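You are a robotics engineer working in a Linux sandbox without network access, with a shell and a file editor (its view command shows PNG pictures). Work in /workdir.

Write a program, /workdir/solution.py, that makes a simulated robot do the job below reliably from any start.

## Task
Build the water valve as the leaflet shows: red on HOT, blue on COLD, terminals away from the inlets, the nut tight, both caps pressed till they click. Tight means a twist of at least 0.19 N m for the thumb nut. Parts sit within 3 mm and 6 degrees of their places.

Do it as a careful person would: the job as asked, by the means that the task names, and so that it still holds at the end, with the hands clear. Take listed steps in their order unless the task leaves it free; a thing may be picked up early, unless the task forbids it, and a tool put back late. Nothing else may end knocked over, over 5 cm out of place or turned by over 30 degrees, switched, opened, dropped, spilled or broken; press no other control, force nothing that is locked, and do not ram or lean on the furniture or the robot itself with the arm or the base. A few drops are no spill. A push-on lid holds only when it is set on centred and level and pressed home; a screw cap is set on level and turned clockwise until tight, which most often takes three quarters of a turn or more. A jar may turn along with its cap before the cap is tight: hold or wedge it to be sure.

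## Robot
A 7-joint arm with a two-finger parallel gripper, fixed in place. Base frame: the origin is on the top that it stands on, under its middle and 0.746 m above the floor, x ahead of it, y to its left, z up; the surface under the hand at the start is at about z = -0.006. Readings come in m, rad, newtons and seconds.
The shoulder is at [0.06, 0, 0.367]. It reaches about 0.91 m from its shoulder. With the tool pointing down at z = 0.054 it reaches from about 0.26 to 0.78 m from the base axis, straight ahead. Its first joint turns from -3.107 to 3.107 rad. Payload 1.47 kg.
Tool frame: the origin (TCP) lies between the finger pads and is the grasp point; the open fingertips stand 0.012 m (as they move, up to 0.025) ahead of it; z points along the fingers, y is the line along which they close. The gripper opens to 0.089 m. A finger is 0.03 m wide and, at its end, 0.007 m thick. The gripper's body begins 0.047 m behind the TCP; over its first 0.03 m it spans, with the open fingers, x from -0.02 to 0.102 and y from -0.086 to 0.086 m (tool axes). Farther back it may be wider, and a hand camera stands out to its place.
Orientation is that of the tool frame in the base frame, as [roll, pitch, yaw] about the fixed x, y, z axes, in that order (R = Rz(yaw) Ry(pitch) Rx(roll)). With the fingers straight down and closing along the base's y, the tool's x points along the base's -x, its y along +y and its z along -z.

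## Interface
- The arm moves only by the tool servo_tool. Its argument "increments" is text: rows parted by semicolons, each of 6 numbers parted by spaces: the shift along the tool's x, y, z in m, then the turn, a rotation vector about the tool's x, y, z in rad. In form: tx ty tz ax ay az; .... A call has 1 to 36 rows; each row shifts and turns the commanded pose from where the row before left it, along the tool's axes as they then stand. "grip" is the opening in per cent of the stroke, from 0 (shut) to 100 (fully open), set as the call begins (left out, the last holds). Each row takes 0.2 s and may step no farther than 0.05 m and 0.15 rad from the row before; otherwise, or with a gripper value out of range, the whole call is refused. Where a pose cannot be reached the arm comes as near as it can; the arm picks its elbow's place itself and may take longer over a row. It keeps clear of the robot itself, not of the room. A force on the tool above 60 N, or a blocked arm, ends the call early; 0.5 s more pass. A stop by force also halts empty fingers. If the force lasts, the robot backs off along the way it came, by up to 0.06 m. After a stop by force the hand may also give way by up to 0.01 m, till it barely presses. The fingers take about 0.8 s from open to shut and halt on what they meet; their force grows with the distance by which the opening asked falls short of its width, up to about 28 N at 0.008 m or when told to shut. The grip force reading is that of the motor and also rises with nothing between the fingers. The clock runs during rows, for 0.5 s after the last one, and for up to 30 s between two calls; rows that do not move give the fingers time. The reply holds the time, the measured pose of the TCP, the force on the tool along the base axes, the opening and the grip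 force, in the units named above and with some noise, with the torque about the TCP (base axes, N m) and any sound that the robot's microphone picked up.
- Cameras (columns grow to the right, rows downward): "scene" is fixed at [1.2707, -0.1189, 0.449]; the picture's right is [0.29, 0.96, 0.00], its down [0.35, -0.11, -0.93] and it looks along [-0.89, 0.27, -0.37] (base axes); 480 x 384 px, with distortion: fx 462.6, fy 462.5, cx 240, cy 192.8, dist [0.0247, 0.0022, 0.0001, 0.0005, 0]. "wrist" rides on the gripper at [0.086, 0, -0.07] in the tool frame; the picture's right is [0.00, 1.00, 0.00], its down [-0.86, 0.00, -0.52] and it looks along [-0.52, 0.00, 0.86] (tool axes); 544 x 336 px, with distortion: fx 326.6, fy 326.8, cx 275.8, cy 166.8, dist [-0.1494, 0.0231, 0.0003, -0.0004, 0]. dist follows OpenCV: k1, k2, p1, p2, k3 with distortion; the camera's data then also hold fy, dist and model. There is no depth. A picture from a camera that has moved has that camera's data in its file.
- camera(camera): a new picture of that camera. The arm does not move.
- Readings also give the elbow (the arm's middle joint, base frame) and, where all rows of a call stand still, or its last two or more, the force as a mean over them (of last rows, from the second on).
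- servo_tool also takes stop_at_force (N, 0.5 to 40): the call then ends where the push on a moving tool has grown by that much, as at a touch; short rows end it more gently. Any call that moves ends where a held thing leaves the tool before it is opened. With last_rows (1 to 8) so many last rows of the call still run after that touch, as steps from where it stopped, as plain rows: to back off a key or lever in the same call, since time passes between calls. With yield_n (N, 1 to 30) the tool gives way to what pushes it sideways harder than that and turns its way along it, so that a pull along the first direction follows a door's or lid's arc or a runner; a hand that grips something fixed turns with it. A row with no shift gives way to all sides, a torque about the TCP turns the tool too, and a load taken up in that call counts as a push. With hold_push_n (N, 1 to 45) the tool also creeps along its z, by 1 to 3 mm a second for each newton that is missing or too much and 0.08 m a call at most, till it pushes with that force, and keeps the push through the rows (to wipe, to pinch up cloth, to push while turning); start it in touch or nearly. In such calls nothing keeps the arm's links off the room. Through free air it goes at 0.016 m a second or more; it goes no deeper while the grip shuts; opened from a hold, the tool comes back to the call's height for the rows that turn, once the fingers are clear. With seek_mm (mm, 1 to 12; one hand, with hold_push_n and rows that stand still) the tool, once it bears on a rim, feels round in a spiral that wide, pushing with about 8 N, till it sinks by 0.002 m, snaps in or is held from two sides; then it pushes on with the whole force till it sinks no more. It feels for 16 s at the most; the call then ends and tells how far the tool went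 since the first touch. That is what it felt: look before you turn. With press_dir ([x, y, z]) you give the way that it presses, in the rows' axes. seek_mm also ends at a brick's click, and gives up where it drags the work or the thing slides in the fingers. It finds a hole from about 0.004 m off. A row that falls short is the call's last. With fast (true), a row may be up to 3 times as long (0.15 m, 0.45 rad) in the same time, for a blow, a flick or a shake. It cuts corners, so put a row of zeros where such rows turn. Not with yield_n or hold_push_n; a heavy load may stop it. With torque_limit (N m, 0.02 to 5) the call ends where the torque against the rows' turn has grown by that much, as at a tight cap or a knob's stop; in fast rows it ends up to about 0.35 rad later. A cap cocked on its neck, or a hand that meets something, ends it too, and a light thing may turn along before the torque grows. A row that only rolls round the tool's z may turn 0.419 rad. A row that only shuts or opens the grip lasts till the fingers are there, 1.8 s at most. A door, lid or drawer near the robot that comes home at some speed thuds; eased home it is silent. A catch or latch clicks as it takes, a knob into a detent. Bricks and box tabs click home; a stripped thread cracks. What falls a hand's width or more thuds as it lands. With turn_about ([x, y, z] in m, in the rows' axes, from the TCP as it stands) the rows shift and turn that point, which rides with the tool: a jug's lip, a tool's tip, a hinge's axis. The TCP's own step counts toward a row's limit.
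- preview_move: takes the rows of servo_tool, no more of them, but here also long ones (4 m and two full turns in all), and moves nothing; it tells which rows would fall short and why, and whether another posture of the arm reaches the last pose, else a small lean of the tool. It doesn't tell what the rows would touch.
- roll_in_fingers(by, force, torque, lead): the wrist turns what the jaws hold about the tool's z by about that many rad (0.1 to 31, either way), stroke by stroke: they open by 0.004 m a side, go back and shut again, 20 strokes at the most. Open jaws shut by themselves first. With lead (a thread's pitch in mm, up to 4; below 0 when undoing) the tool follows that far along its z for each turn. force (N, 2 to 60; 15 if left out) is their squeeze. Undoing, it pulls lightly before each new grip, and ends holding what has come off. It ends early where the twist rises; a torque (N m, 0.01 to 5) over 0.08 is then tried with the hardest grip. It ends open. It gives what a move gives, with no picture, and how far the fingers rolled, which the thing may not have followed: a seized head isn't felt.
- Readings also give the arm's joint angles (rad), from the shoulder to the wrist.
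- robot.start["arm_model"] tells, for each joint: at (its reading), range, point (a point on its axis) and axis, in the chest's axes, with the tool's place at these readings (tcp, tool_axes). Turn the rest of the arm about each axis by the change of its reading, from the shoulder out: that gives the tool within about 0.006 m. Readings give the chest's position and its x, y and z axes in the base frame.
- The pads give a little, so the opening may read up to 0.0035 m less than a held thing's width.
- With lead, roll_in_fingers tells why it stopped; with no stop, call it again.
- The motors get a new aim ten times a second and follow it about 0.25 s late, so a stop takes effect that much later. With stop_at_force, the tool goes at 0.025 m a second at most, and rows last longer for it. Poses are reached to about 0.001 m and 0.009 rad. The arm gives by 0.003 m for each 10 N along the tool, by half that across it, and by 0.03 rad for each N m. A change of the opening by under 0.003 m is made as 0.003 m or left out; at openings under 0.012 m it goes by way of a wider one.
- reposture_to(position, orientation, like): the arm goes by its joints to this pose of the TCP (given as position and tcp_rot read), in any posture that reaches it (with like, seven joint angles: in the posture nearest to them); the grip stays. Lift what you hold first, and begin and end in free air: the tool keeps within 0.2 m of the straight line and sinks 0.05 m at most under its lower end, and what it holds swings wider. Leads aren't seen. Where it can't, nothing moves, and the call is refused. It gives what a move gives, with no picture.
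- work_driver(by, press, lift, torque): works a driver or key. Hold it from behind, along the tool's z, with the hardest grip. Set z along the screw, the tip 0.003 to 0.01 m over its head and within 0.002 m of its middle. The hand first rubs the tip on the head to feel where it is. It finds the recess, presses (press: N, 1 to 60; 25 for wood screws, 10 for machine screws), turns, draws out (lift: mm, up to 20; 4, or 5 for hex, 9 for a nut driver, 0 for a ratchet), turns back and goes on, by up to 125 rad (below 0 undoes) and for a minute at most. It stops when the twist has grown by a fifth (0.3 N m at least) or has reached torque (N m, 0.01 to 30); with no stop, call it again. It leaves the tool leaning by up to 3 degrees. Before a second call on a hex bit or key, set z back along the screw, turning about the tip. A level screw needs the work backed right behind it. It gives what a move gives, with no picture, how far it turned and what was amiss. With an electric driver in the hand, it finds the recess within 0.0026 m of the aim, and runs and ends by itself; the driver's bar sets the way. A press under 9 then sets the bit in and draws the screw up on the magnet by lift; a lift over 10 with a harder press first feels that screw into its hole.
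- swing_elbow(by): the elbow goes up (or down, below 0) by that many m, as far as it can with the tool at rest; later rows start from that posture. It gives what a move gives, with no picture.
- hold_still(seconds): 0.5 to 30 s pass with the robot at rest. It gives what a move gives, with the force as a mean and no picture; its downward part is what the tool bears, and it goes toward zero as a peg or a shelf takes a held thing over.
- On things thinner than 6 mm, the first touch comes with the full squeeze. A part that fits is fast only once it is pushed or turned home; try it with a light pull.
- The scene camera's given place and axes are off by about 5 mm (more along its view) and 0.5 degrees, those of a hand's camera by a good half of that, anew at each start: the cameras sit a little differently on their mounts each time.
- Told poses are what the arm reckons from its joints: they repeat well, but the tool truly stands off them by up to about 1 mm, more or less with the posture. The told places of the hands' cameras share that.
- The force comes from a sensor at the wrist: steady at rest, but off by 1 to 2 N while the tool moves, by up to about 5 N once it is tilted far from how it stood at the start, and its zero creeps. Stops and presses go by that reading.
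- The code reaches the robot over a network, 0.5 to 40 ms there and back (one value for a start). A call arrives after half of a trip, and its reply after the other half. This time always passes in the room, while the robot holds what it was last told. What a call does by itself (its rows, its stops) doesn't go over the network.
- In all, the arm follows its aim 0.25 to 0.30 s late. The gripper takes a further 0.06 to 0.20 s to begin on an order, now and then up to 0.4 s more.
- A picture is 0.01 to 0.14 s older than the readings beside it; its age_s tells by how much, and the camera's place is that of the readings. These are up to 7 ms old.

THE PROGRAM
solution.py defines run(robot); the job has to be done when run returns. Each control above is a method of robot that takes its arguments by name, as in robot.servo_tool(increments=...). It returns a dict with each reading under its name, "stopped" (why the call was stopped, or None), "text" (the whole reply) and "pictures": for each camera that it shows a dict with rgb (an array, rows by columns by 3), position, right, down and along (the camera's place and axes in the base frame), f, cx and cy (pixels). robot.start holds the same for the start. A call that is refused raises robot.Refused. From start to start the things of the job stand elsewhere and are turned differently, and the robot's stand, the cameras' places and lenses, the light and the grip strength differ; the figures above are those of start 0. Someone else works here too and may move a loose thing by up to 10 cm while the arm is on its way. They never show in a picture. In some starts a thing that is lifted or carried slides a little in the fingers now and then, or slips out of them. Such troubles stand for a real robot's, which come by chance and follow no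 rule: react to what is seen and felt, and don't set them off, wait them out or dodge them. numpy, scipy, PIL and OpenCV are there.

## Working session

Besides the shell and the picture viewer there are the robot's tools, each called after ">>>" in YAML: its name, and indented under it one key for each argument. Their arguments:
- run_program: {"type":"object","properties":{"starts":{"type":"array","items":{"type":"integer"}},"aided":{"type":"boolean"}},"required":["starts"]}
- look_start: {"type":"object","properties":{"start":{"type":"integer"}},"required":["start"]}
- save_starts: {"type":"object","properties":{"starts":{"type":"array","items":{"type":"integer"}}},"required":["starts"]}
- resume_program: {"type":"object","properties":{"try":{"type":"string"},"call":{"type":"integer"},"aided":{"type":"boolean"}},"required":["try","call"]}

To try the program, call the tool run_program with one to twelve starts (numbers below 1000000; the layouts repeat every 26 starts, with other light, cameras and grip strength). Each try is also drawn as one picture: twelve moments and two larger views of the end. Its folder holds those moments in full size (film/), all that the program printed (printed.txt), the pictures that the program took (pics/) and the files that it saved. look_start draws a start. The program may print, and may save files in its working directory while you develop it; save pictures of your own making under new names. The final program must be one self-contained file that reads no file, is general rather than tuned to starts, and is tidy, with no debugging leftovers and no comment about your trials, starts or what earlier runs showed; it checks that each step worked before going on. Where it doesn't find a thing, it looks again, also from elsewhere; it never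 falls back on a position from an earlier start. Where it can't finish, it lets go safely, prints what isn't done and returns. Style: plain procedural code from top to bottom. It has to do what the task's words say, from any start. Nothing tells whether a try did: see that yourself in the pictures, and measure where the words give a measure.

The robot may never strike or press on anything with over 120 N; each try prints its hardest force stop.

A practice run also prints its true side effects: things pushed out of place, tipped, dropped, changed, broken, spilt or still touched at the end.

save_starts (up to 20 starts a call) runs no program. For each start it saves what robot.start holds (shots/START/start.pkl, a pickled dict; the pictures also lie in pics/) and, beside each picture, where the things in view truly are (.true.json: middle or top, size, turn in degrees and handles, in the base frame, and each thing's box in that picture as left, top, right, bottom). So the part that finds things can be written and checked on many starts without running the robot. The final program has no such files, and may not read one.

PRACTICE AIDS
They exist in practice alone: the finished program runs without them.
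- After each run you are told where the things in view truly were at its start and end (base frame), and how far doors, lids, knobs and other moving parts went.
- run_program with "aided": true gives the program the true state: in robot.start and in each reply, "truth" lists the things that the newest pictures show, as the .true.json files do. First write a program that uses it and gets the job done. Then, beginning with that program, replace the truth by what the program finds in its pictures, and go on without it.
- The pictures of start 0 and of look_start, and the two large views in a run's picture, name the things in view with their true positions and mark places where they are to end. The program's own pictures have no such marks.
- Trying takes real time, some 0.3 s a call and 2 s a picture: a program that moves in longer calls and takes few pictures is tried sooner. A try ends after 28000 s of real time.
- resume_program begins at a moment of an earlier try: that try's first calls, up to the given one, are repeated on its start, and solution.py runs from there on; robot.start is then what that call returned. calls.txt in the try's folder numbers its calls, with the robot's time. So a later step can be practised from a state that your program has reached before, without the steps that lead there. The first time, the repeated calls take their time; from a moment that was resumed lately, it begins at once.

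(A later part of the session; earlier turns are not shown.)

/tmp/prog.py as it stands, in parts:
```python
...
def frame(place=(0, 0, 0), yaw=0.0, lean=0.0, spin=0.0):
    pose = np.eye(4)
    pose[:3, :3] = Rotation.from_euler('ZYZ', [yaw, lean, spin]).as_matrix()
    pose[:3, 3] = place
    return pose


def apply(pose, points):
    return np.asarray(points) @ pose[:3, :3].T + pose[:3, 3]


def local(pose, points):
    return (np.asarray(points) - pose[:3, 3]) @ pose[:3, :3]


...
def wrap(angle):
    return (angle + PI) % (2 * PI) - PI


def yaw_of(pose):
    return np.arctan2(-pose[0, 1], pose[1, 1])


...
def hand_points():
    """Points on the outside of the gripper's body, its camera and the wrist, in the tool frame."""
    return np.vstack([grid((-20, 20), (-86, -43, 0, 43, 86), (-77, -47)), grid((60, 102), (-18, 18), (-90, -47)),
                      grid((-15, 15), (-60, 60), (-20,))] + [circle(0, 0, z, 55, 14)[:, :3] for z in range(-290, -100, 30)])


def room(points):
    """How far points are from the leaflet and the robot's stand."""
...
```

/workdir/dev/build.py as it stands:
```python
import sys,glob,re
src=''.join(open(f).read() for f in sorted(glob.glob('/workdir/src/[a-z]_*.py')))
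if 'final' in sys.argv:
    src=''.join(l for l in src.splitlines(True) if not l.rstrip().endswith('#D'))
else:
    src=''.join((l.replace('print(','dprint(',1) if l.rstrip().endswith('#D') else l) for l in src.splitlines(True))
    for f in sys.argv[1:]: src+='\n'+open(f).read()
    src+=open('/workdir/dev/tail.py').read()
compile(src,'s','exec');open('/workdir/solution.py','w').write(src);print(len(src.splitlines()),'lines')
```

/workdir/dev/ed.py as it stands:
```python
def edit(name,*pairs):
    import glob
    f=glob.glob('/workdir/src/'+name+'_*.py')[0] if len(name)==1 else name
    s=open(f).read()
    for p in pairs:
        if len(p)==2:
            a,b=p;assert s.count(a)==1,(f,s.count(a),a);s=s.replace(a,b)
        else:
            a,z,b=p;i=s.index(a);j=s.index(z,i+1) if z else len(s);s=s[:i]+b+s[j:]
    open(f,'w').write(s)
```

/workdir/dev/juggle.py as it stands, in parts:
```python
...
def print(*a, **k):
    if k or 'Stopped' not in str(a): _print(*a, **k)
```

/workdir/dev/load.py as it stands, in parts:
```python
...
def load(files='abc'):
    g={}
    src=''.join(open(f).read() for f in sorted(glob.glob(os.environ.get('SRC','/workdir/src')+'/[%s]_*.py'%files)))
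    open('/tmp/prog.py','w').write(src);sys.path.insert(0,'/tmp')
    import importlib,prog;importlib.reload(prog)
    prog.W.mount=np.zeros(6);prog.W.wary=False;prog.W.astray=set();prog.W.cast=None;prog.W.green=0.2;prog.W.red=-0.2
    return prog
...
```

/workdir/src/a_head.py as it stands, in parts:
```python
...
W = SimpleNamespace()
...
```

```bash
cd /workdir/dev; grep -n "leaflet\|SETBACK\|set down\|grasp" ../runs/047_start151/dev.txt | cut -c1-170; cat > q.py <<'E'
from load import *
P=load('abcdefg');W=P.W
# estimate against truth
for d in sorted(glob.glob('/workdir/runs/045*')+glob.glob('/workdir/runs/03[45]*')):
    L,st=pickle.load(open(d+'/log.pkl','rb'))
    t=[t for l in L for t in l[3].get('truth') or [] if t['name']=='leaflet']
    if t: print(d[14:],P.local(st['leaflet'],np.array(t[0]['centre'])*1000).round(),round(np.degrees(P.wrap(P.yaw_of(st['leaflet'])-np.radians(t[0]['yaw'])))),end=' | ')
print(t and t[0])
L,st=pickle.load(open('/workdir/runs/047_start151/log.pkl','rb'));vars(W).update(st)
print(P.local(W.leaflet,(613,464,128)),np.degrees(P.yaw_of(W.leaflet)))
for l in L:
    q=l[3]
    if 'position' in q and l[1]!='camera':
        T=P.frame(np.array(q['position'])*1000);T[:3,:3]=P.Rotation.from_euler('xyz',q['tcp_rot']).as_matrix()
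        g=P.room(P.apply(T,P.hand_points()))
        if g.min()<30: print(l[0],l[1],[s.split(':')[0] for s in l[4][1:5]],round(g.min()),P.hand_points()[g.argmin()].round(),P.local(W.leaflet,T[:3,3]).round(),q['contact_force'],(q['stopped'] or '')[:30])
E
python3 q.py
```

```text
2:#28 leaflet [ 70. 150.] 0.0
4:#59 leaflet [ 75. 150.] 0.0
7:#69 grasp 0.6 polar [440.05   4.13  28.3    0.06   0.  ] grip [ 5.  -0.  33.3] yaw -2.09 [13.2 26.2] None 0
9:#75 SETBACK it is no longer where it was seen
12:#95 grasp 0.6 polar [272.98   3.45  28.29   0.04   0.  ] grip [ 5.    0.   33.29] yaw -2.79 [13.15 26.15] None 4
20:#153 grasp 2.9 polar [533.74   4.11  28.29   2.52   0.  ] grip [-5.    0.   33.29] yaw 0.35 [13.15 26.15] None 27
29:#187 grasp 0.8 polar [618.32   3.6   36.14   0.42   0.  ] grip [ 0.   -0.   41.14] yaw -2.27 [ 7.97 20.97] None 28
38:#219 grasp 2.1 polar [458.05   3.41  36.14  -2.01   0.  ] grip [-9.   -0.   41.14] yaw 1.4 [ 7.97 20.97] None 0
46:#251 grasp 0.0 polar [473.35   3.3   51.79   0.01   0.  ] grip [ 0.   -0.   56.79] yaw -2.97 [13.15 26.15] None 0
54:#283 grasp 0.0 polar [354.32   3.38  51.79  -0.06   0.  ] grip [ 0.   -0.   56.79] yaw -2.97 [13.15 26.15] None 2
66:#315 grasp 3.3 polar [634.25   3.06  31.55  -2.52   0.  ] grip [ 9.    0.   36.55] yaw -2.09 [32. 45.] None 43
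79:#357 grasp 3.9 polar [539.56   3.76  31.55   0.39   0.  ] grip [ 9.   -0.   36.55] yaw -1.05 [32. 45.] None 34
89:#391 grasp 7.6 polar [536.62   3.56  89.25   1.51   0.  ] grip [ 9.   -0.   36.55] yaw -1.05 [32. 45.] None 0
93:#419 grasp 3.5 polar [683.38   3.37  26.77   0.12   0.  ] grip [38.5  -0.   19.77] yaw 3.14 [26. 39.] None 93
102:#452 grasp 0.1 polar [485.16   3.07  25.82   0.07   0.  ] grip [ 0.   -0.   30.82] yaw 3.14 [24.8 37.8] None 35
116:#498 grasp 0.2 polar [412.06   3.75  30.96  -0.08   0.  ] grip [-0.    0.   35.96] yaw -2.62 [18.8 31.8] None 192
124:#530 grasp 0.2 polar [323.91   3.55  30.96  -0.06   0.  ] grip [ 0.   -0.   35.96] yaw -2.79 [18.73 31.73] None 0
135:#562 grasp 8.4 polar [795.65   3.49  25.63   0.    -0.45] grip [-3.71  0.   32.23] yaw -2.79 [31.88 44.88] -0.45 355
139:#577 set down [540. -25.  -5.] [480.65   3.09  25.35   0.    -0.45]
144:#596 grasp 0.2 polar [490.89   3.09  27.55   0.05   0.  ] grip [ 0.   -0.   32.55] yaw 3.14 [32. 45.] None 14
159:#631 grasp 8.4 polar [797.17   3.2   25.63  -0.06  -0.45] grip [-3.71 -0.   32.23] yaw 3.14 [32. 45.] -0.45 83
163:#646 set down [540. -25.  -5.] [480.65   3.09  24.92   0.    -0.45]
168:#665 grasp 0.2 polar [491.37   3.09  27.55   0.05   0.  ] grip [ 0.   -0.   32.55] yaw 3.14 [32. 45.] None 16
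034_start100 [ -1.  90. 133.] 0 | 034_start101 [ -3.  92. 133.] 0 | 034_start102 [-15.  95. 131.] 0 | 034_start103 [ -3.  92. 133.] -1 | 034_start94 [  1.  91. 133.] 0 | 034_start96 [  9.  90. 133.] 0 | 034_start97 [ -3.  93. 133.] 0 | 034_start99 [ -5.  95. 133.] 0 | 035_start128 [ -4.  96. 133.] 0 | 035_start129 [  2.  93. 133.] -1 | 035_start130 [ -2.  91. 133.] 1 | 035_start131 [ -3.  92. 132.] 1 | 035_start92 [ -2.  92. 133.] 0 | 035_start94 [ -0.  90. 133.] -1 | 035_start96 [ 12.  89. 133.] 1 | 035_start99 [ -3.  94. 133.] 1 | 045_start1008 [ -3.  92. 133.] 0 | 045_start1017 [  4.  94. 132.] -1 | 045_start1030 [ -0.  90. 133.] 0 | 045_start1033 [  2.  94. 133.] 0 | 045_start1044 [  4.  93. 133.] -1 | 045_start1049 [ -0.  91. 132.] 0 | 045_start1056 [ -1.  90. 133.] 0 | 045_start1067 [ -5.  92. 132.] -1 | 045_start1097 [  6.  94. 133.] 1 | 045_start1118 [ -5.  91. 134.] 0 | 045_start1119 [ -3.  93. 133.] 0 | 045_start133 [ -1.  90. 132.] 0 | {'name': 'leaflet', 'centre': [0.694, -0.1, 0.124], 'size': [0.42, 0.193, 0.265], 'yaw': -129.0, 'tilt': 0, 'foot_top_z': [-0.008, 0.257]}
[ -4.1   94.53 133.  ] -5.455830265351825
152 servo_tool ['slide', 'picture_from', 'look_on_table', 'locate'] 25 [102. -18. -47.] [-219.    5.  135.] [-0.1, -0.4, -0.2] 
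154 servo_tool ['slide', 'travel', 'take', 'fetch'] 25 [102. -18. -47.] [-218.    5.  135.] [0.2, -0.4, -0.1] 
158 servo_tool ['slide', 'take', 'fetch', 'do_step'] 16 [ -50.   24. -110.] [-250.   46.  100.] [0.0, 0.1, -0.2] 
159 servo_tool ['slide', 'take', 'fetch', 'do_step'] 6 [ -50.   24. -110.] [-250.   46.   59.] [-0.4, -0.4, -0.1] 
161 servo_tool ['slide', 'take', 'fetch', 'do_step'] 5 [ -55.    0. -110.] [-250.   46.   37.] [-0.6, 0.0, 0.1] 
162 servo_tool ['slide', 'take', 'fetch', 'do_step'] 3 [ -55.    0. -110.] [-250.   46.   33.] [-0.3, -0.1, -0.1] 
164 servo_tool ['slide', 'set_fingers', 'take', 'fetch'] 3 [ -55.    0. -110.] [-250.   46.   34.] [-0.3, 0.3, 0.3] 
165 servo_tool ['slide', 'take', 'fetch', 'do_step'] 5 [ -55.    0. -110.] [-250.   46.   37.] [-0.4, -0.2, -0.2] 
166 servo_tool ['slide', 'take', 'fetch', 'do_step'] 13 [ -50.   24. -110.] [-251.   46.   93.] [-0.2, 0.2, -0.2] 
362 servo_tool ['slide', 'take', 'fetch', 'do_step'] 25 [102. -18. -47.] [-101.  -68.   68.] [-0.2, 0.0, 0.1] 
364 servo_tool ['slide', 'take', 'fetch', 'do_step'] 12 [102. -18. -47.] [-101.  -68.   41.] [-0.6, 0.2, 0.6] 
365 servo_tool ['slide', 'take', 'fetch', 'do_step'] 10 [102. -18. -47.] [-101.  -68.   36.] [-0.5, 0.4, 0.0] 
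367 servo_tool ['slide', 'set_fingers', 'take', 'fetch'] 10 [102. -18. -47.] [-101.  -68.   37.] [-0.4, 0.8, 0.2] 
368 servo_tool ['slide', 'take', 'fetch', 'do_step'] 12 [102. -18. -47.] [-101.  -68.   41.] [-0.5, 0.3, -0.5] 
```

```bash
cd /workdir/dev; cat > e.py <<'E'
from ed import edit
edit('f',('room(corners).min() / 2)','0.4 * room(corners).min() - 2)'))
E
python3 e.py; grep -E "  (roll|twist|seek|rub|first)" ../runs/047_start150/dev.txt | cut -c1-200; grep -E "  (seek|rub|twist)" ../runs/047_start*/dev.txt | cut -c9-150; cat > /workdir/solution.py <<'E'
def run(robot):
    print(robot.start['text'])
E
```

```text
#85   first [-0.58  0.27  5.97]
#87   seek [-2.08 -1.33 -0.33] [3.1, 6.4, 4.7] None None
#452   first [ 0.98 -0.09 12.54]
#454   roll [  0.6    0.17 122.3 ] 9.006 2.66  None
#457   roll [  0.61   0.07 120.9 ] 9.006 2.67  None
#460   roll [  0.52  -0.04 121.4 ] 9.006 2.662  None
#463   roll [  0.42  -0.05 120.  ] 9.006 2.66  None
#466   roll [  0.43  -0.15 121.8 ] 5.603 2.744 the twist at the wrist rose to the torque asked for None
#499   first [-0.04 -0.12  8.45]
#566   first [ 0.57 -0.34  9.26]
#568   seek [-0.03 -1.14  0.56] [0.1, 0.0, 0.7] stopped in row 3: it sank and bears again, or is held from two sides; the commanded pose is now the measured one None
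#604   first [ 0.16  0.01 11.18]
047_start1030/dev.txt:#124   seek [-1.34 -1.42 -1.42] [0.2, -0.1, 0.1] stopped in row 3: it sank and bears again, or is held from two sides; t
047_start1030/dev.txt:#580   seek [-1.31 -0.94 -0.89] [-0.3, 0.9, 1.1] stopped in row 3: it sank and bears again, or is held from two sides; t
047_start1033/dev.txt:#89   seek [-1.58 -0.7   0.2 ] [-0.4, 0.0, 0.6] stopped in row 3: it sank and bears again, or is held from two sides; th
047_start1033/dev.txt:#219   seek [0.65 1.03 1.49] [-2.4, -1.1, 8.7] None None
047_start1033/dev.txt:#513   seek [-0.82 -1.52 -0.4 ] [-0.5, -0.3, 0.3] stopped in row 3: it sank and bears again, or is held from two sides; 
047_start1049/dev.txt:#247   seek [-1.79  0.18 -0.46] [1.8, -1.0, 8.9] None None
047_start150/dev.txt:#87   seek [-2.08 -1.33 -0.33] [3.1, 6.4, 4.7] None None
047_start150/dev.txt:#568   seek [-0.03 -1.14  0.56] [0.1, 0.0, 0.7] stopped in row 3: it sank and bears again, or is held from two sides; the
047_start151/dev.txt:#377   seek [0.74 1.58 1.36] [-2.3, -1.2, 7.3] None None
```

>>> resume_program:
  try: "046_start150"
  call: 405

```text
start 150: the program ran to its end; ended at 772 s after 0 calls; force stops 0; side effects: none; picture: runs/048_start150/film.png
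truly, at the start (base frame, m): valve diaphragm middle [0.275, 0.079, -0.001], turned 79.0 degrees; valve plunger middle [0.359, 0.017, 0.006], turned -120.0 degrees; guide tube middle [0.507, 0.237, 0.018], turned 92.0 degrees; red solenoid middle [0.538, 0.15, 0.003], turned 103.0 degrees; inlet screen middle [0.152, 0.112, 0.002], turned -31.0 degrees; valve diaphragm middle [0.342, 0.301, -0.001], turned -160.0 degrees; valve plunger middle [0.16, 0.293, 0.006], turned 83.0 degrees; guide tube middle [0.224, 0.16, 0.018], turned 20.0 degrees; blue solenoid middle [0.508, 0.012, 0.003], turned -137.0 degrees; inlet screen middle [0.35, 0.057, 0.002], turned -128.0 degrees; yoke plate middle [0.61, 0.249, 0.004], turned 7.0 degrees; red dust cap middle [0.738, 0.177, 0.003], turned 50.0 degrees; blue dust cap middle [0.408, 0.069, 0.003], turned -41.0 degrees; thumb nut middle [0.663, 0.017, -0.001], turned 86.0 degrees; plunger holder middle [0.232, 0.247, 0.006], turned -5.0 degrees
truly, at the end (base frame, m): guide tube middle [0.384, 0.185, 0.057], turned 76.0 degrees; red solenoid middle [0.385, 0.193, 0.061], turned -6.0 degrees; inlet screen middle [0.152, 0.112, 0.002], turned -31.0 degrees; guide tube middle [0.441, 0.179, 0.057], turned -6.0 degrees; blue solenoid middle [0.442, 0.187, 0.061], turned -6.0 degrees; inlet screen middle [0.35, 0.057, 0.002], turned -128.0 degrees; yoke plate middle [0.412, 0.182, 0.076], turned -6.0 degrees; red dust cap middle [0.738, 0.177, 0.003], turned 50.0 degrees; blue dust cap middle [0.408, 0.069, 0.003], turned -41.0 degrees; thumb nut middle [0.412, 0.182, 0.086], turned 48.0 degrees; plunger holder middle [0.232, 0.247, 0.006], turned -5.0 degrees; plate rest middle [0.61, 0.249, -0.004], turned 7.0 degrees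; leaflet middle [0.544, 0.418, 0.123], turned -7.0 degrees
time_s: 771.6
position: [0.412, 0.1819, 0.1114]
tcp_rot: [-3.137, 0.004, -2.13]
contact_force: [0.1, -0.2, -0.1]
mean force: [0.03, -0.02, -0.14]
torque: [0.03, 0.02, 0.01]
width: 0.0375
grasp_force: 0.1
joint angles: [1.15, 0.269, -0.621, 2.513, 0.377, 0.428, 2.332]
elbow: [0.136, 0.0961, 0.6381]
chest position: [-0.0002, -0.0, 0.367]
chest axes: [[1.0, 0.0, 0.0], [0.0, 1.0, 0.0], [0.0, 0.0, 1.0]]
fingers rolled: 8.517
strokes: 6
stopped: the twist at the wrist rose to the torque asked for
```

>>> resume_program:
  try: "046_start150"
  call: 440

```text
start 150: the program ran to its end; ended at 822 s after 0 calls; force stops 0; side effects: valve screen cold is still touched; picture: runs/049_start150/film.png
truly, at the start (base frame, m): valve diaphragm middle [0.275, 0.079, -0.001], turned 79.0 degrees; valve plunger middle [0.359, 0.017, 0.006], turned -120.0 degrees; guide tube middle [0.507, 0.237, 0.018], turned 92.0 degrees; red solenoid middle [0.538, 0.15, 0.003], turned 103.0 degrees; inlet screen middle [0.152, 0.112, 0.002], turned -31.0 degrees; valve diaphragm middle [0.342, 0.301, -0.001], turned -160.0 degrees; valve plunger middle [0.16, 0.293, 0.006], turned 83.0 degrees; guide tube middle [0.224, 0.16, 0.018], turned 20.0 degrees; blue solenoid middle [0.508, 0.012, 0.003], turned -137.0 degrees; inlet screen middle [0.35, 0.057, 0.002], turned -128.0 degrees; yoke plate middle [0.61, 0.249, 0.004], turned 7.0 degrees; red dust cap middle [0.738, 0.177, 0.003], turned 50.0 degrees; blue dust cap middle [0.408, 0.069, 0.003], turned -41.0 degrees; thumb nut middle [0.663, 0.017, -0.001], turned 86.0 degrees; plunger holder middle [0.232, 0.247, 0.006], turned -5.0 degrees
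truly, at the end (base frame, m): guide tube middle [0.384, 0.185, 0.057], turned 76.0 degrees; red solenoid middle [0.385, 0.193, 0.061], turned -6.0 degrees; inlet screen middle [0.152, 0.112, 0.002], turned -31.0 degrees; guide tube middle [0.441, 0.179, 0.057], turned -6.0 degrees; blue solenoid middle [0.442, 0.187, 0.061], turned -6.0 degrees; inlet screen middle [0.378, 0.133, 0.052], turned -52.0 degrees; yoke plate middle [0.412, 0.182, 0.076], turned -6.0 degrees; red dust cap middle [0.738, 0.177, 0.003], turned 50.0 degrees; blue dust cap middle [0.408, 0.069, 0.003], turned -41.0 degrees; thumb nut middle [0.412, 0.182, 0.086], turned 48.0 degrees; plunger holder middle [0.232, 0.247, 0.006], turned -5.0 degrees; plate rest middle [0.61, 0.249, -0.004], turned 7.0 degrees; leaflet middle [0.544, 0.418, 0.123], turned -7.0 degrees
time_s: 821.9
position: [0.3778, 0.1329, 0.076]
tcp_rot: [3.138, 0.0, 1.48]
contact_force: [0.4, -0.2, 0.7]
mean force: [-1.07, -1.03, 5.74]
torque: [0.0, -0.07, 0.0]
width: 0.0183
grasp_force: 26.5
joint angles: [0.408, 0.23, -0.01, 2.693, 0.002, 0.215, -1.084]
elbow: [0.169, 0.0461, 0.6401]
joints allow a turn about the tool's z of: [5.061, -2.793]
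the tool went since the first touch: [-0.001, -0.0002, -0.0089]
chest position: [-0.0002, -0.0, 0.367]
chest axes: [[1.0, 0.0, 0.0], [0.0, 1.0, 0.0], [0.0, 0.0, 1.0]]
stopped in row 3: it sank and bears again, or is held from two sides; the commanded pose is now the measured one
```

```bash
cd /workdir/dev; python3 build.py final; cp /workdir/solution.py final_050.py; wc -l /workdir/solution.py; python3 -c "import ast;ast.parse(open('/workdir/solution.py').read())"; diff final_046.py final_050.py | head -80; grep -n "#D\|open(\|pickle" /workdir/solution.py | head
```

```text
1521 lines
1521 /workdir/solution.py
301c301,302
<     dark, glint = soft(dimness - 0.35, 0.3), 0.65 * np.maximum(soft(-dimness - 0.3, 0.2), soft(rgb.min(2) - 215, 30))
---
>     dark = soft(dimness - 0.35, 0.3)
>     glint = 0.65 * np.maximum(soft(-dimness - 0.05, 0.3), soft(rgb.min(2) - 200, 60))
431c432,434
<     return np.sqrt(np.maximum(edge, 0) * colour * (0.4 + 0.6 * bare))
---
>     score = np.sqrt(np.maximum(edge, 0) * colour * (0.4 + 0.6 * bare))
>     # The flat yoke may glare all over, but its outline and holes are enough to tell it.
>     return np.maximum(score, edge * (0.7 + 0.2 * colour)) if kind == 'yoke plate' else score
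1106c1109
<     least = min(hand_gaps(tool, width, opening, points).min(initial=99), room(corners).min() / 2)
---
>     least = min(hand_gaps(tool, width, opening, points).min(initial=99), 0.4 * room(corners).min() - 2)
```

>>> run_program:
  starts: [153,154,155,156,157,158,159,160,161,162,163,164]

```text
start 153: the program ran to its end; ended at 992 s after 577 calls; force stops 0; side effects: none; picture: runs/050_start153/film.png
truly, at the start (base frame, m): valve diaphragm middle [0.429, 0.17, 0.003], turned -132.0 degrees; valve plunger middle [0.603, 0.179, 0.011], turned 101.0 degrees; guide tube middle [0.29, 0.274, 0.022], turned 32.0 degrees; red solenoid middle [0.568, 0.395, 0.008], turned 96.0 degrees; inlet screen middle [0.23, 0.229, 0.006], turned 45.0 degrees; valve diaphragm middle [0.361, 0.249, 0.003], turned -100.0 degrees; valve plunger middle [0.237, 0.421, 0.011], turned -70.0 degrees; guide tube middle [0.425, 0.113, 0.022], turned 126.0 degrees; blue solenoid middle [0.647, 0.137, 0.008], turned -18.0 degrees; inlet screen middle [0.306, 0.194, 0.006], turned -174.0 degrees; yoke plate middle [0.741, 0.372, 0.008], turned 12.0 degrees; red dust cap middle [0.607, 0.022, 0.008], turned 130.0 degrees; blue dust cap middle [0.655, 0.248, 0.008], turned -78.0 degrees; thumb nut middle [0.487, 0.068, 0.003], turned -151.0 degrees; plunger holder middle [0.332, 0.329, 0.002], turned 1.0 degrees
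truly, at the end (base frame, m): guide tube middle [0.488, 0.283, 0.061], turned 1.0 degrees; red solenoid middle [0.488, 0.29, 0.065], turned 0.0 degrees; guide tube middle [0.546, 0.283, 0.061], turned 126.0 degrees; blue solenoid middle [0.546, 0.291, 0.065], turned 0.0 degrees; yoke plate middle [0.517, 0.283, 0.08], turned 1.0 degrees; red dust cap middle [0.489, 0.23, 0.058], turned -139.0 degrees; blue dust cap middle [0.547, 0.231, 0.058], turned -8.0 degrees; thumb nut middle [0.517, 0.283, 0.09], turned 153.0 degrees; plunger holder middle [0.332, 0.329, 0.002], turned 1.0 degrees; plate rest middle [0.741, 0.372, 0.001], turned 12.0 degrees; leaflet middle [0.507, 0.559, 0.127], turned -9.0 degrees
inlet screen: it is no longer where it was seen; trying again
All parts are fitted.

start 154: the program ran to its end; ended at 996 s after 587 calls; force stops 0; side effects: none; picture: runs/050_start154/film.png
truly, at the start (base frame, m): valve diaphragm middle [0.099, 0.31, 0.004], turned 86.0 degrees; valve plunger middle [0.612, 0.329, 0.011], turned 123.0 degrees; guide tube middle [0.368, 0.209, 0.023], turned -165.0 degrees; red solenoid middle [0.727, 0.258, 0.008], turned 7.0 degrees; inlet screen middle [0.518, 0.339, 0.007], turned 137.0 degrees; valve diaphragm middle [0.287, 0.369, 0.004], turned 55.0 degrees; valve plunger middle [0.205, 0.196, 0.011], turned 69.0 degrees; guide tube middle [0.633, 0.288, 0.023], turned -93.0 degrees; blue solenoid middle [0.802, 0.279, 0.008], turned 148.0 degrees; inlet screen middle [0.471, 0.328, 0.007], turned -105.0 degrees; yoke plate middle [0.682, 0.357, 0.009], turned -10.0 degrees; red dust cap middle [0.572, 0.368, 0.008], turned 164.0 degrees; blue dust cap middle [0.684, 0.064, 0.008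], turned 50.0 degrees; thumb nut middle [0.598, 0.136, 0.004], turned -25.0 degrees
truly, at the end (base frame, m): 
All parts are fitted.

start 155: the program ran to its end; ended at 1088 s after 621 calls; force stops 0; side effects: none; picture: runs/050_start155/film.png
truly, at the start (base frame, m): 
truly, at the end (base frame, m): 
All parts are fitted.

start 156: the program ran to its end; ended at 1458 s after 831 calls; force stops 0; side effects: none; picture: runs/050_start156/film.png
truly, at the start (base frame, m): valve diaphragm middle [0.486, 0.316, 0.003], turned 51.0 degrees; valve plunger middle [0.576, 0.085, 0.01], turned 16.0 degrees; guide tube middle [0.335, 0.028, 0.022], turned -30.0 degrees; red solenoid middle [0.383, 0.289, 0.007], turned 160.0 degrees; inlet screen middle [0.147, 0.229, 0.005], turned 169.0 degrees; valve diaphragm middle [0.189, 0.295, 0.003], turned -28.0 degrees; valve plunger middle [0.281, 0.072, 0.01], turned -88.0 degrees; guide tube middle [0.328, 0.154, 0.022], turned 80.0 degrees; blue solenoid middle [0.424, 0.019, 0.007], turned -159.0 degrees; inlet screen middle [0.483, 0.058, 0.005], turned -36.0 degrees; yoke plate middle [0.627, 0.247, 0.008], turned -17.0 degrees; red dust cap middle [0.593, 0.034, 0.007], turned -166.0 degrees; blue dust cap middle [0.783, 0.169, 0.007], turned -88.0 degrees; thumb nut middle [0.64, 0.167, 0.003], turned 118.0 degrees; plunger holder middle [0.287, 0.252, 0.01], turned 0.0 degrees; leaflet middle [0.481, 0.479, 0.127], turned 10.0 degrees
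truly, at the end (base frame, m): guide tube middle [0.444, 0.205, 0.061], turned -20.0 degrees; red solenoid middle [0.444, 0.213, 0.065], turned 0.0 degrees; guide tube middle [0.502, 0.205, 0.061], turned 67.0 degrees; blue solenoid middle [0.502, 0.213, 0.065], turned 1.0 degrees; yoke plate middle [0.473, 0.205, 0.079], turned 0.0 degrees; red dust cap middle [0.444, 0.153, 0.057], turned -75.0 degrees; blue dust cap middle [0.502, 0.153, 0.057], turned -4.0 degrees; thumb nut middle [0.473, 0.205, 0.089], turned 63.0 degrees; plate rest middle [0.627, 0.247, 0.0], turned -17.0 degrees; plunger holder middle [0.287, 0.252, 0.01], turned 0.0 degrees; leaflet middle [0.481, 0.479, 0.127], turned 10.0 degrees
blue solenoid: it does not sit in its place; trying again
blue solenoid: the fingers did not get down to it; trying again
All parts are fitted.

start 157: the program ran to its end; ended at 1224 s after 766 calls; force stops 0; side effects: none; picture: runs/050_start157/film.png
truly, at the start (base frame, m): valve diaphragm middle [0.352, 0.124, 0.001], turned 64.0 degrees; valve plunger middle [0.269, 0.013, 0.009], turned -154.0 degrees; guide tube middle [0.205, 0.363, 0.02], turned -137.0 degrees; red solenoid middle [0.397, 0.04, 0.006], turned -7.0 degrees; inlet screen middle [0.173, 0.153, 0.004], turned -20.0 degrees; valve diaphragm middle [0.475, 0.264, 0.001], turned 156.0 degrees; valve plunger middle [0.448, -0.006, 0.009], turned 139.0 degrees; guide tube middle [0.58, 0.239, 0.02], turned -41.0 degrees; blue solenoid middle [0.738, 0.066, 0.006], turned -4.0 degrees; inlet screen middle [0.358, -0.088, 0.004], turned -97.0 degrees; yoke plate middle [0.673, 0.146, 0.006], turned -31.0 degrees; red dust cap middle [0.734, -0.075, 0.006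], turned -85.0 degrees; blue dust cap middle [0.795, 0.029, 0.006], turned 25.0 degrees; thumb nut middle [0.641, 0.214, 0.001], turned 174.0 degrees; plate rest middle [0.673, 0.146, -0.001], turned -31.0 degrees; plunger holder middle [0.304, 0.219, 0.0], turned -3.0 degrees
truly, at the end (base frame, m): guide tube middle [0.516, 0.161, 0.059], turned 179.0 degrees; red solenoid middle [0.459, 0.172, 0.064], turned -3.0 degrees; guide tube middle [0.458, 0.164, 0.059], turned -44.0 degrees; blue solenoid middle [0.517, 0.169, 0.064], turned -3.0 degrees; yoke plate middle [0.487, 0.162, 0.078], turned -2.0 degrees; red dust cap middle [0.455, 0.112, 0.056], turned 12.0 degrees; blue dust cap middle [0.513, 0.109, 0.056], turned 124.0 degrees; thumb nut middle [0.487, 0.163, 0.088], turned 115.0 degrees; plate rest middle [0.673, 0.146, -0.001], turned -31.0 degrees; plunger holder middle [0.304, 0.219, 0.0], turned -3.0 degrees; leaflet middle [0.504, 0.437, 0.125], turned 8.0 degrees
diaphragm: it is no longer where it was seen; trying again
blue cap: it slipped out of the fingers; trying again
All parts are fitted.

start 158: the program ran to its end; ended at 1299 s after 766 calls; force stops 0; side effects: none; picture: runs/050_start158/film.png
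truly, at the start (base frame, m): valve diaphragm middle [0.567, 0.015, -0.001], turned -68.0 degrees; valve plunger middle [0.295, 0.14, 0.007], turned 141.0 degrees; guide tube middle [0.379, 0.068, 0.018], turned -50.0 degrees; red solenoid middle [0.703, 0.144, 0.004], turned -95.0 degrees; inlet screen middle [0.155, 0.258, 0.002], turned 91.0 degrees; valve diaphragm middle [0.388, 0.178, -0.001], turned -172.0 degrees; valve plunger middle [0.706, 0.202, 0.007], turned 130.0 degrees; guide tube middle [0.33, 0.199, 0.018], turned -13.0 degrees; blue solenoid middle [0.456, 0.087, 0.004], turned -39.0 degrees; inlet screen middle [0.507, 0.152, 0.002], turned 153.0 degrees; yoke plate middle [0.681, 0.343, 0.004], turned 25.0 degrees; red dust cap middle [0.801, 0.259, 0.004], turned -77.0 degrees; blue dust cap middle [0.563, 0.146, 0.004], turned -65.0 degrees; thumb nut middle [0.645, 0.197, -0.001], turned -126.0 degrees; plunger holder middle [0.325, 0.288, -0.002], turned 3.0 degrees; leaflet middle [0.391, 0.479, 0.123], turned -3.0 degrees
truly, at the end (base frame, m): guide tube middle [0.484, 0.25, 0.057], turned -20.0 degrees; red solenoid middle [0.484, 0.257, 0.061], turned 4.0 degrees; guide tube middle [0.542, 0.253, 0.057], turned -30.0 degrees; blue solenoid middle [0.542, 0.26, 0.061], turned 3.0 degrees; yoke plate middle [0.513, 0.252, 0.076], turned 3.0 degrees; red dust cap middle [0.487, 0.198, 0.054], turned -5.0 degrees; blue dust cap middle [0.545, 0.201, 0.054], turned 108.0 degrees; thumb nut middle [0.512, 0.251, 0.086], turned -174.0 degrees; plate rest middle [0.681, 0.343, -0.003], turned 25.0 degrees; plunger holder middle [0.325, 0.288, -0.002], turned 3.0 degrees; leaflet middle [0.391, 0.479, 0.123], turned -3.0 degrees
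red solenoid: it slipped out of the fingers; trying again
yoke plate: it slipped out of the fingers; trying again
thumb nut: it is no longer where it was seen; trying again
All parts are fitted.

start 159: the program ran to its end; ended at 1057 s after 623 calls; force stops 0; side effects: none; picture: runs/050_start159/film.png
truly, at the start (base frame, m): valve diaphragm middle [0.523, 0.184, 0.0], turned -150.0 degrees; valve plunger middle [0.399, -0.068, 0.008], turned 111.0 degrees; guide tube middle [0.334, 0.129, 0.019], turned 17.0 degrees; red solenoid middle [0.192, -0.253, 0.005], turned 117.0 degrees; inlet screen middle [0.569, 0.261, 0.003], turned -70.0 degrees; valve diaphragm middle [0.628, 0.061, 0.0], turned -8.0 degrees; valve plunger middle [0.776, 0.245, 0.008], turned -111.0 degrees; guide tube middle [0.311, 0.228, 0.019], turned -12.0 degrees; blue solenoid middle [0.141, -0.188, 0.005], turned -32.0 degrees; inlet screen middle [0.654, 0.214, 0.003], turned 0.0 degrees; yoke plate middle [0.309, -0.131, 0.005], turned -163.0 degrees; red dust cap middle [0.259, 0.126, 0.005], turned -83.0 degrees; blue dust cap middle [0.429, 0.243, 0.005], turned -155.0 degrees; thumb nut middle [0.159, -0.092, 0.0], turned 166.0 degrees; plunger holder middle [0.622, 0.12, -0.001], turned -140.0 degrees; leaflet middle [0.694, -0.1, 0.124], turned -129.0 degrees
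truly, at the end (base frame, m): guide tube middle [0.427, 0.019, 0.058], turned 10.0 degrees; red solenoid middle [0.476, 0.051, 0.062], turned -141.0 degrees; guide tube middle [0.472, 0.057, 0.058], turned -32.0 degrees; blue solenoid middle [0.433, 0.013, 0.062], turned -140.0 degrees; yoke plate middle [0.45, 0.038, 0.077], turned -140.0 degrees; red dust cap middle [0.438, 0.097, 0.055], turned -159.0 degrees; blue dust cap middle [0.394, 0.059, 0.055], turned 131.0 degrees; thumb nut middle [0.449, 0.038, 0.087], turned 144.0 degrees; plate rest middle [0.309, -0.131, -0.002], turned -163.0 degrees; plunger holder middle [0.622, 0.12, -0.001], turned -140.0 degrees; leaflet middle [0.694, -0.1, 0.124], turned -129.0 degrees
All parts are fitted.

start 160: the program ran to its end; ended at 1111 s after 654 calls; force stops 0; side effects: none; picture: runs/050_start160/film.png
truly, at the start (base frame, m): valve diaphragm middle [0.378, 0.227, 0.001], turned -110.0 degrees; valve plunger middle [0.196, 0.027, 0.008], turned 70.0 degrees; guide tube middle [0.448, -0.028, 0.02], turned 46.0 degrees; red solenoid middle [0.739, 0.13, 0.005], turned -67.0 degrees; inlet screen middle [0.337, 0.091, 0.004], turned 136.0 degrees; valve diaphragm middle [0.377, 0.148, 0.001], turned 95.0 degrees; valve plunger middle [0.628, 0.088, 0.008], turned -81.0 degrees; guide tube middle [0.549, 0.251, 0.02], turned 163.0 degrees; blue solenoid middle [0.824, 0.188, 0.005], turned 13.0 degrees; inlet screen middle [0.47, 0.202, 0.004], turned -163.0 degrees; yoke plate middle [0.711, 0.203, 0.006], turned -16.0 degrees; red dust cap middle [0.87, 0.025, 0.005], turned -8.0 degrees; blue dust cap middle [0.591, -0.042, 0.005], turned -72.0 degrees; thumb nut middle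 [0.716, -0.036, 0.001], turned 164.0 degrees
truly, at the end (base frame, m): guide tube middle [0.462, 0.146, 0.059], turned 69.0 degrees; red solenoid middle [0.461, 0.154, 0.063], turned 5.0 degrees; guide tube middle [0.52, 0.15, 0.059], turned 157.0 degrees; blue solenoid middle [0.52, 0.157, 0.063], turned 5.0 degrees; yoke plate middle [0.491, 0.148, 0.078], turned 4.0 degrees; red dust cap middle [0.466, 0.093, 0.055], turned 91.0 degrees; blue dust cap middle [0.523, 0.098, 0.055], turned 22.0 degrees; thumb nut middle [0.49, 0.148, 0.088], turned 130.0 degrees; plate rest middle [0.711, 0.203, -0.002], turned -15.0 degrees; plunger holder middle [0.302, 0.181, -0.001], turned 5.0 degrees; leaflet middle [0.45, 0.402, 0.125], turned 10.0 degrees
All parts are fitted.

start 161: the program ran to its end; ended at 998 s after 586 calls; force stops 0; side effects: none; picture: runs/050_start161/film.png
truly, at the start (base frame, m): valve diaphragm middle [0.736, -0.121, 0.007], turned -175.0 degrees; valve plunger middle [0.761, -0.214, 0.015], turned -61.0 degrees; guide tube middle [0.671, 0.043, 0.026], turned 121.0 degrees; red solenoid middle [0.373, 0.076, 0.012], turned -24.0 degrees; inlet screen middle [0.589, 0.085, 0.01], turned 64.0 degrees; valve diaphragm middle [0.618, 0.002, 0.007], turned 120.0 degrees; valve plunger middle [0.602, 0.049, 0.015], turned 164.0 degrees; guide tube middle [0.645, -0.213, 0.026], turned -102.0 degrees; blue solenoid middle [0.355, -0.12, 0.012], turned 131.0 degrees; inlet screen middle [0.523, -0.232, 0.01], turned 125.0 degrees; yoke plate middle [0.324, -0.196, 0.012], turned -177.0 degrees; red dust cap middle [0.421, -0.179, 0.012], turned -10.0 degrees; blue dust cap middle [0.339, -0.294, 0.012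], turned 173.0 degrees; thumb nut middle [0.473, 0.046, 0.007], turned 64.0 degrees; plate rest middle [0.324, -0.196, 0.005], turned -177.0 degrees; leaflet middle [0.613, -0.38, 0.132], turned -171.0 degrees
truly, at the end (base frame, m): guide tube middle [0.574, -0.139, 0.065], turned 107.0 degrees; red solenoid middle [0.574, -0.147, 0.07], turned -174.0 degrees; guide tube middle [0.516, -0.146, 0.065], turned -96.0 degrees; blue solenoid middle [0.517, -0.154, 0.07], turned -173.0 degrees; yoke plate middle [0.545, -0.142, 0.084], turned -174.0 degrees; red dust cap middle [0.567, -0.087, 0.062], turned -65.0 degrees; blue dust cap middle [0.51, -0.094, 0.062], turned 169.0 degrees; thumb nut middle [0.545, -0.142, 0.094], turned -25.0 degrees; plate rest middle [0.324, -0.196, 0.005], turned -177.0 degrees; plunger holder middle [0.734, -0.168, 0.006], turned -173.0 degrees; leaflet middle [0.613, -0.38, 0.132], turned -171.0 degrees
All parts are fitted.

start 162: the program ran to its end; ended at 1003 s after 581 calls; force stops 0; side effects: none; picture: runs/050_start162/film.png
truly, at the start (base frame, m): valve diaphragm middle [0.361, 0.129, 0.005], turned 13.0 degrees; valve plunger middle [0.293, -0.019, 0.012], turned -113.0 degrees; guide tube middle [0.255, -0.043, 0.024], turned 108.0 degrees; red solenoid middle [0.545, -0.12, 0.009], turned -65.0 degrees; inlet screen middle [0.478, -0.038, 0.008], turned -35.0 degrees; valve diaphragm middle [0.321, -0.187, 0.005], turned 162.0 degrees; valve plunger middle [0.333, 0.194, 0.012], turned 91.0 degrees; guide tube middle [0.402, -0.253, 0.024], turned -81.0 degrees; blue solenoid middle [0.482, -0.435, 0.009], turned 168.0 degrees; inlet screen middle [0.249, 0.113, 0.008],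 turned 70.0 degrees; yoke plate middle [0.617, -0.223, 0.01], turned -73.0 degrees; red dust cap middle [0.68, -0.194, 0.009], turned 139.0 degrees; blue dust cap middle [0.596, -0.3, 0.009], turned 39.0 degrees; thumb nut middle [0.474, -0.269, 0.005], turned -116.0 degrees
truly, at the end (base frame, m): guide tube middle [0.41, -0.096, 0.063], turned 85.0 degrees; red solenoid middle [0.416, -0.091, 0.067], turned -50.0 degrees; guide tube middle [0.447, -0.141, 0.063], turned -73.0 degrees; blue solenoid middle [0.453, -0.137, 0.067], turned -51.0 degrees; yoke plate middle [0.428, -0.119, 0.082], turned -51.0 degrees; red dust cap middle [0.369, -0.129, 0.059], turned -142.0 degrees; blue dust cap middle [0.406, -0.174, 0.059], turned 109.0 degrees; thumb nut middle [0.428, -0.118, 0.092], turned -178.0 degrees; plate rest middle [0.617, -0.223, 0.002], turned -73.0 degrees; plunger holder middle [0.348, 0.055, 0.003], turned -51.0 degrees; leaflet middle [0.582, 0.079, 0.129], turned -54.0 degrees
All parts are fitted.

start 163: the program ran to its end; ended at 1062 s after 617 calls; force stops 0; side effects: none; picture: runs/050_start163/film.png
truly, at the start (base frame, m): valve diaphragm middle [0.127, 0.273, 0.003], turned 27.0 degrees; valve plunger middle [0.311, -0.021, 0.011], turned 103.0 degrees; guide tube middle [0.359, -0.003, 0.022], turned 168.0 degrees; red solenoid middle [0.466, 0.057, 0.008], turned -13.0 degrees; inlet screen middle [0.337, 0.191, 0.006], turned 120.0 degrees; valve diaphragm middle [0.362, 0.077, 0.003], turned 99.0 degrees; valve plunger middle [0.585, 0.21, 0.011], turned -42.0 degrees; guide tube middle [0.194, 0.169, 0.022], turned 70.0 degrees; blue solenoid middle [0.571, 0.276, 0.008], turned -179.0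 degrees; inlet screen middle [0.321, 0.135, 0.006], turned -47.0 degrees; yoke plate middle [0.691, 0.185, 0.008], turned -8.0 degrees; red dust cap middle [0.702, 0.359, 0.008], turned -109.0 degrees; blue dust cap middle [0.605, 0.1, 0.008], turned -20.0 degrees; thumb nut middle [0.786, 0.123, 0.003], turned 121.0 degrees
truly, at the end (base frame, m): guide tube middle [0.512, 0.187, 0.061], turned -174.0 degrees; red solenoid middle [0.455, 0.196, 0.066], turned -1.0 degrees; guide tube middle [0.455, 0.189, 0.061], turned -142.0 degrees; blue solenoid middle [0.513, 0.194, 0.066], turned -2.0 degrees; yoke plate middle [0.483, 0.188, 0.08], turned -3.0 degrees; red dust cap middle [0.452, 0.137, 0.058], turned -40.0 degrees; blue dust cap middle [0.51, 0.135, 0.058], turned 59.0 degrees; thumb nut middle [0.483, 0.188, 0.09], turned 72.0 degrees; plate rest middle [0.691, 0.185, 0.001], turned -8.0 degrees; plunger holder middle [0.3, 0.241, 0.002], turned -2.0 degrees; leaflet middle [0.402, 0.446, 0.128], turned 5.0 degrees
All parts are fitted.

start 164: the program ran to its end; ended at 1078 s after 648 calls; force stops 0; side effects: none; picture: runs/050_start164/film.png
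truly, at the start (base frame, m): valve diaphragm middle [0.446, 0.37, 0.002], turned 27.0 degrees; valve plunger middle [0.717, 0.425, 0.009], turned 88.0 degrees; guide tube middle [0.568, 0.203, 0.021], turned -85.0 degrees; red solenoid middle [0.261, 0.279, 0.006], turned -123.0 degrees; inlet screen middle [0.544, 0.354, 0.004], turned 47.0 degrees; valve diaphragm middle [0.482, 0.457, 0.002], turned -111.0 degrees; valve plunger middle [0.609, 0.443, 0.009], turned -32.0 degrees; guide tube middle [0.32, 0.22, 0.021], turned 7.0 degrees; blue solenoid middle [0.332, 0.356, 0.006], turned -10.0 degrees; inlet screen middle [0.433, 0.433, 0.004], turned -109.0 degrees; yoke plate middle [0.337, 0.087, 0.007], turned -153.0 degrees; red dust cap middle [0.286, 0.0, 0.006], turned 174.0 degrees; blue dust cap middle [0.263, 0.152, 0.006], turned -80.0 degrees; thumb nut middle [0.208, -0.032, 0.002], turned 104.0 degrees; plate rest middle [0.337, 0.087, -0.001], turned -153.0 degrees
truly, at the end (base frame, m): guide tube middle [0.476, 0.231, 0.06], turned -79.0 degrees; red solenoid middle [0.481, 0.225, 0.064], turned -134.0 degrees; guide tube middle [0.435, 0.19, 0.06], turned -5.0 degrees; blue solenoid middle [0.441, 0.185, 0.064], turned -134.0 degrees; yoke plate middle [0.456, 0.21, 0.078], turned -135.0 degrees; red dust cap middle [0.438, 0.267, 0.056], turned 130.0 degrees; blue dust cap middle [0.398, 0.226, 0.056], turned -164.0 degrees; thumb nut middle [0.455, 0.21, 0.088], turned 76.0 degrees; plate rest middle [0.337, 0.087, -0.001], turned -153.0 degrees; plunger holder middle [0.619, 0.309, 0.0], turned -134.0 degrees; leaflet middle [0.645, 0.022, 0.126], turned -147.0 degrees
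red solenoid: it is no longer where it was seen; trying again
All parts are fitted.
```

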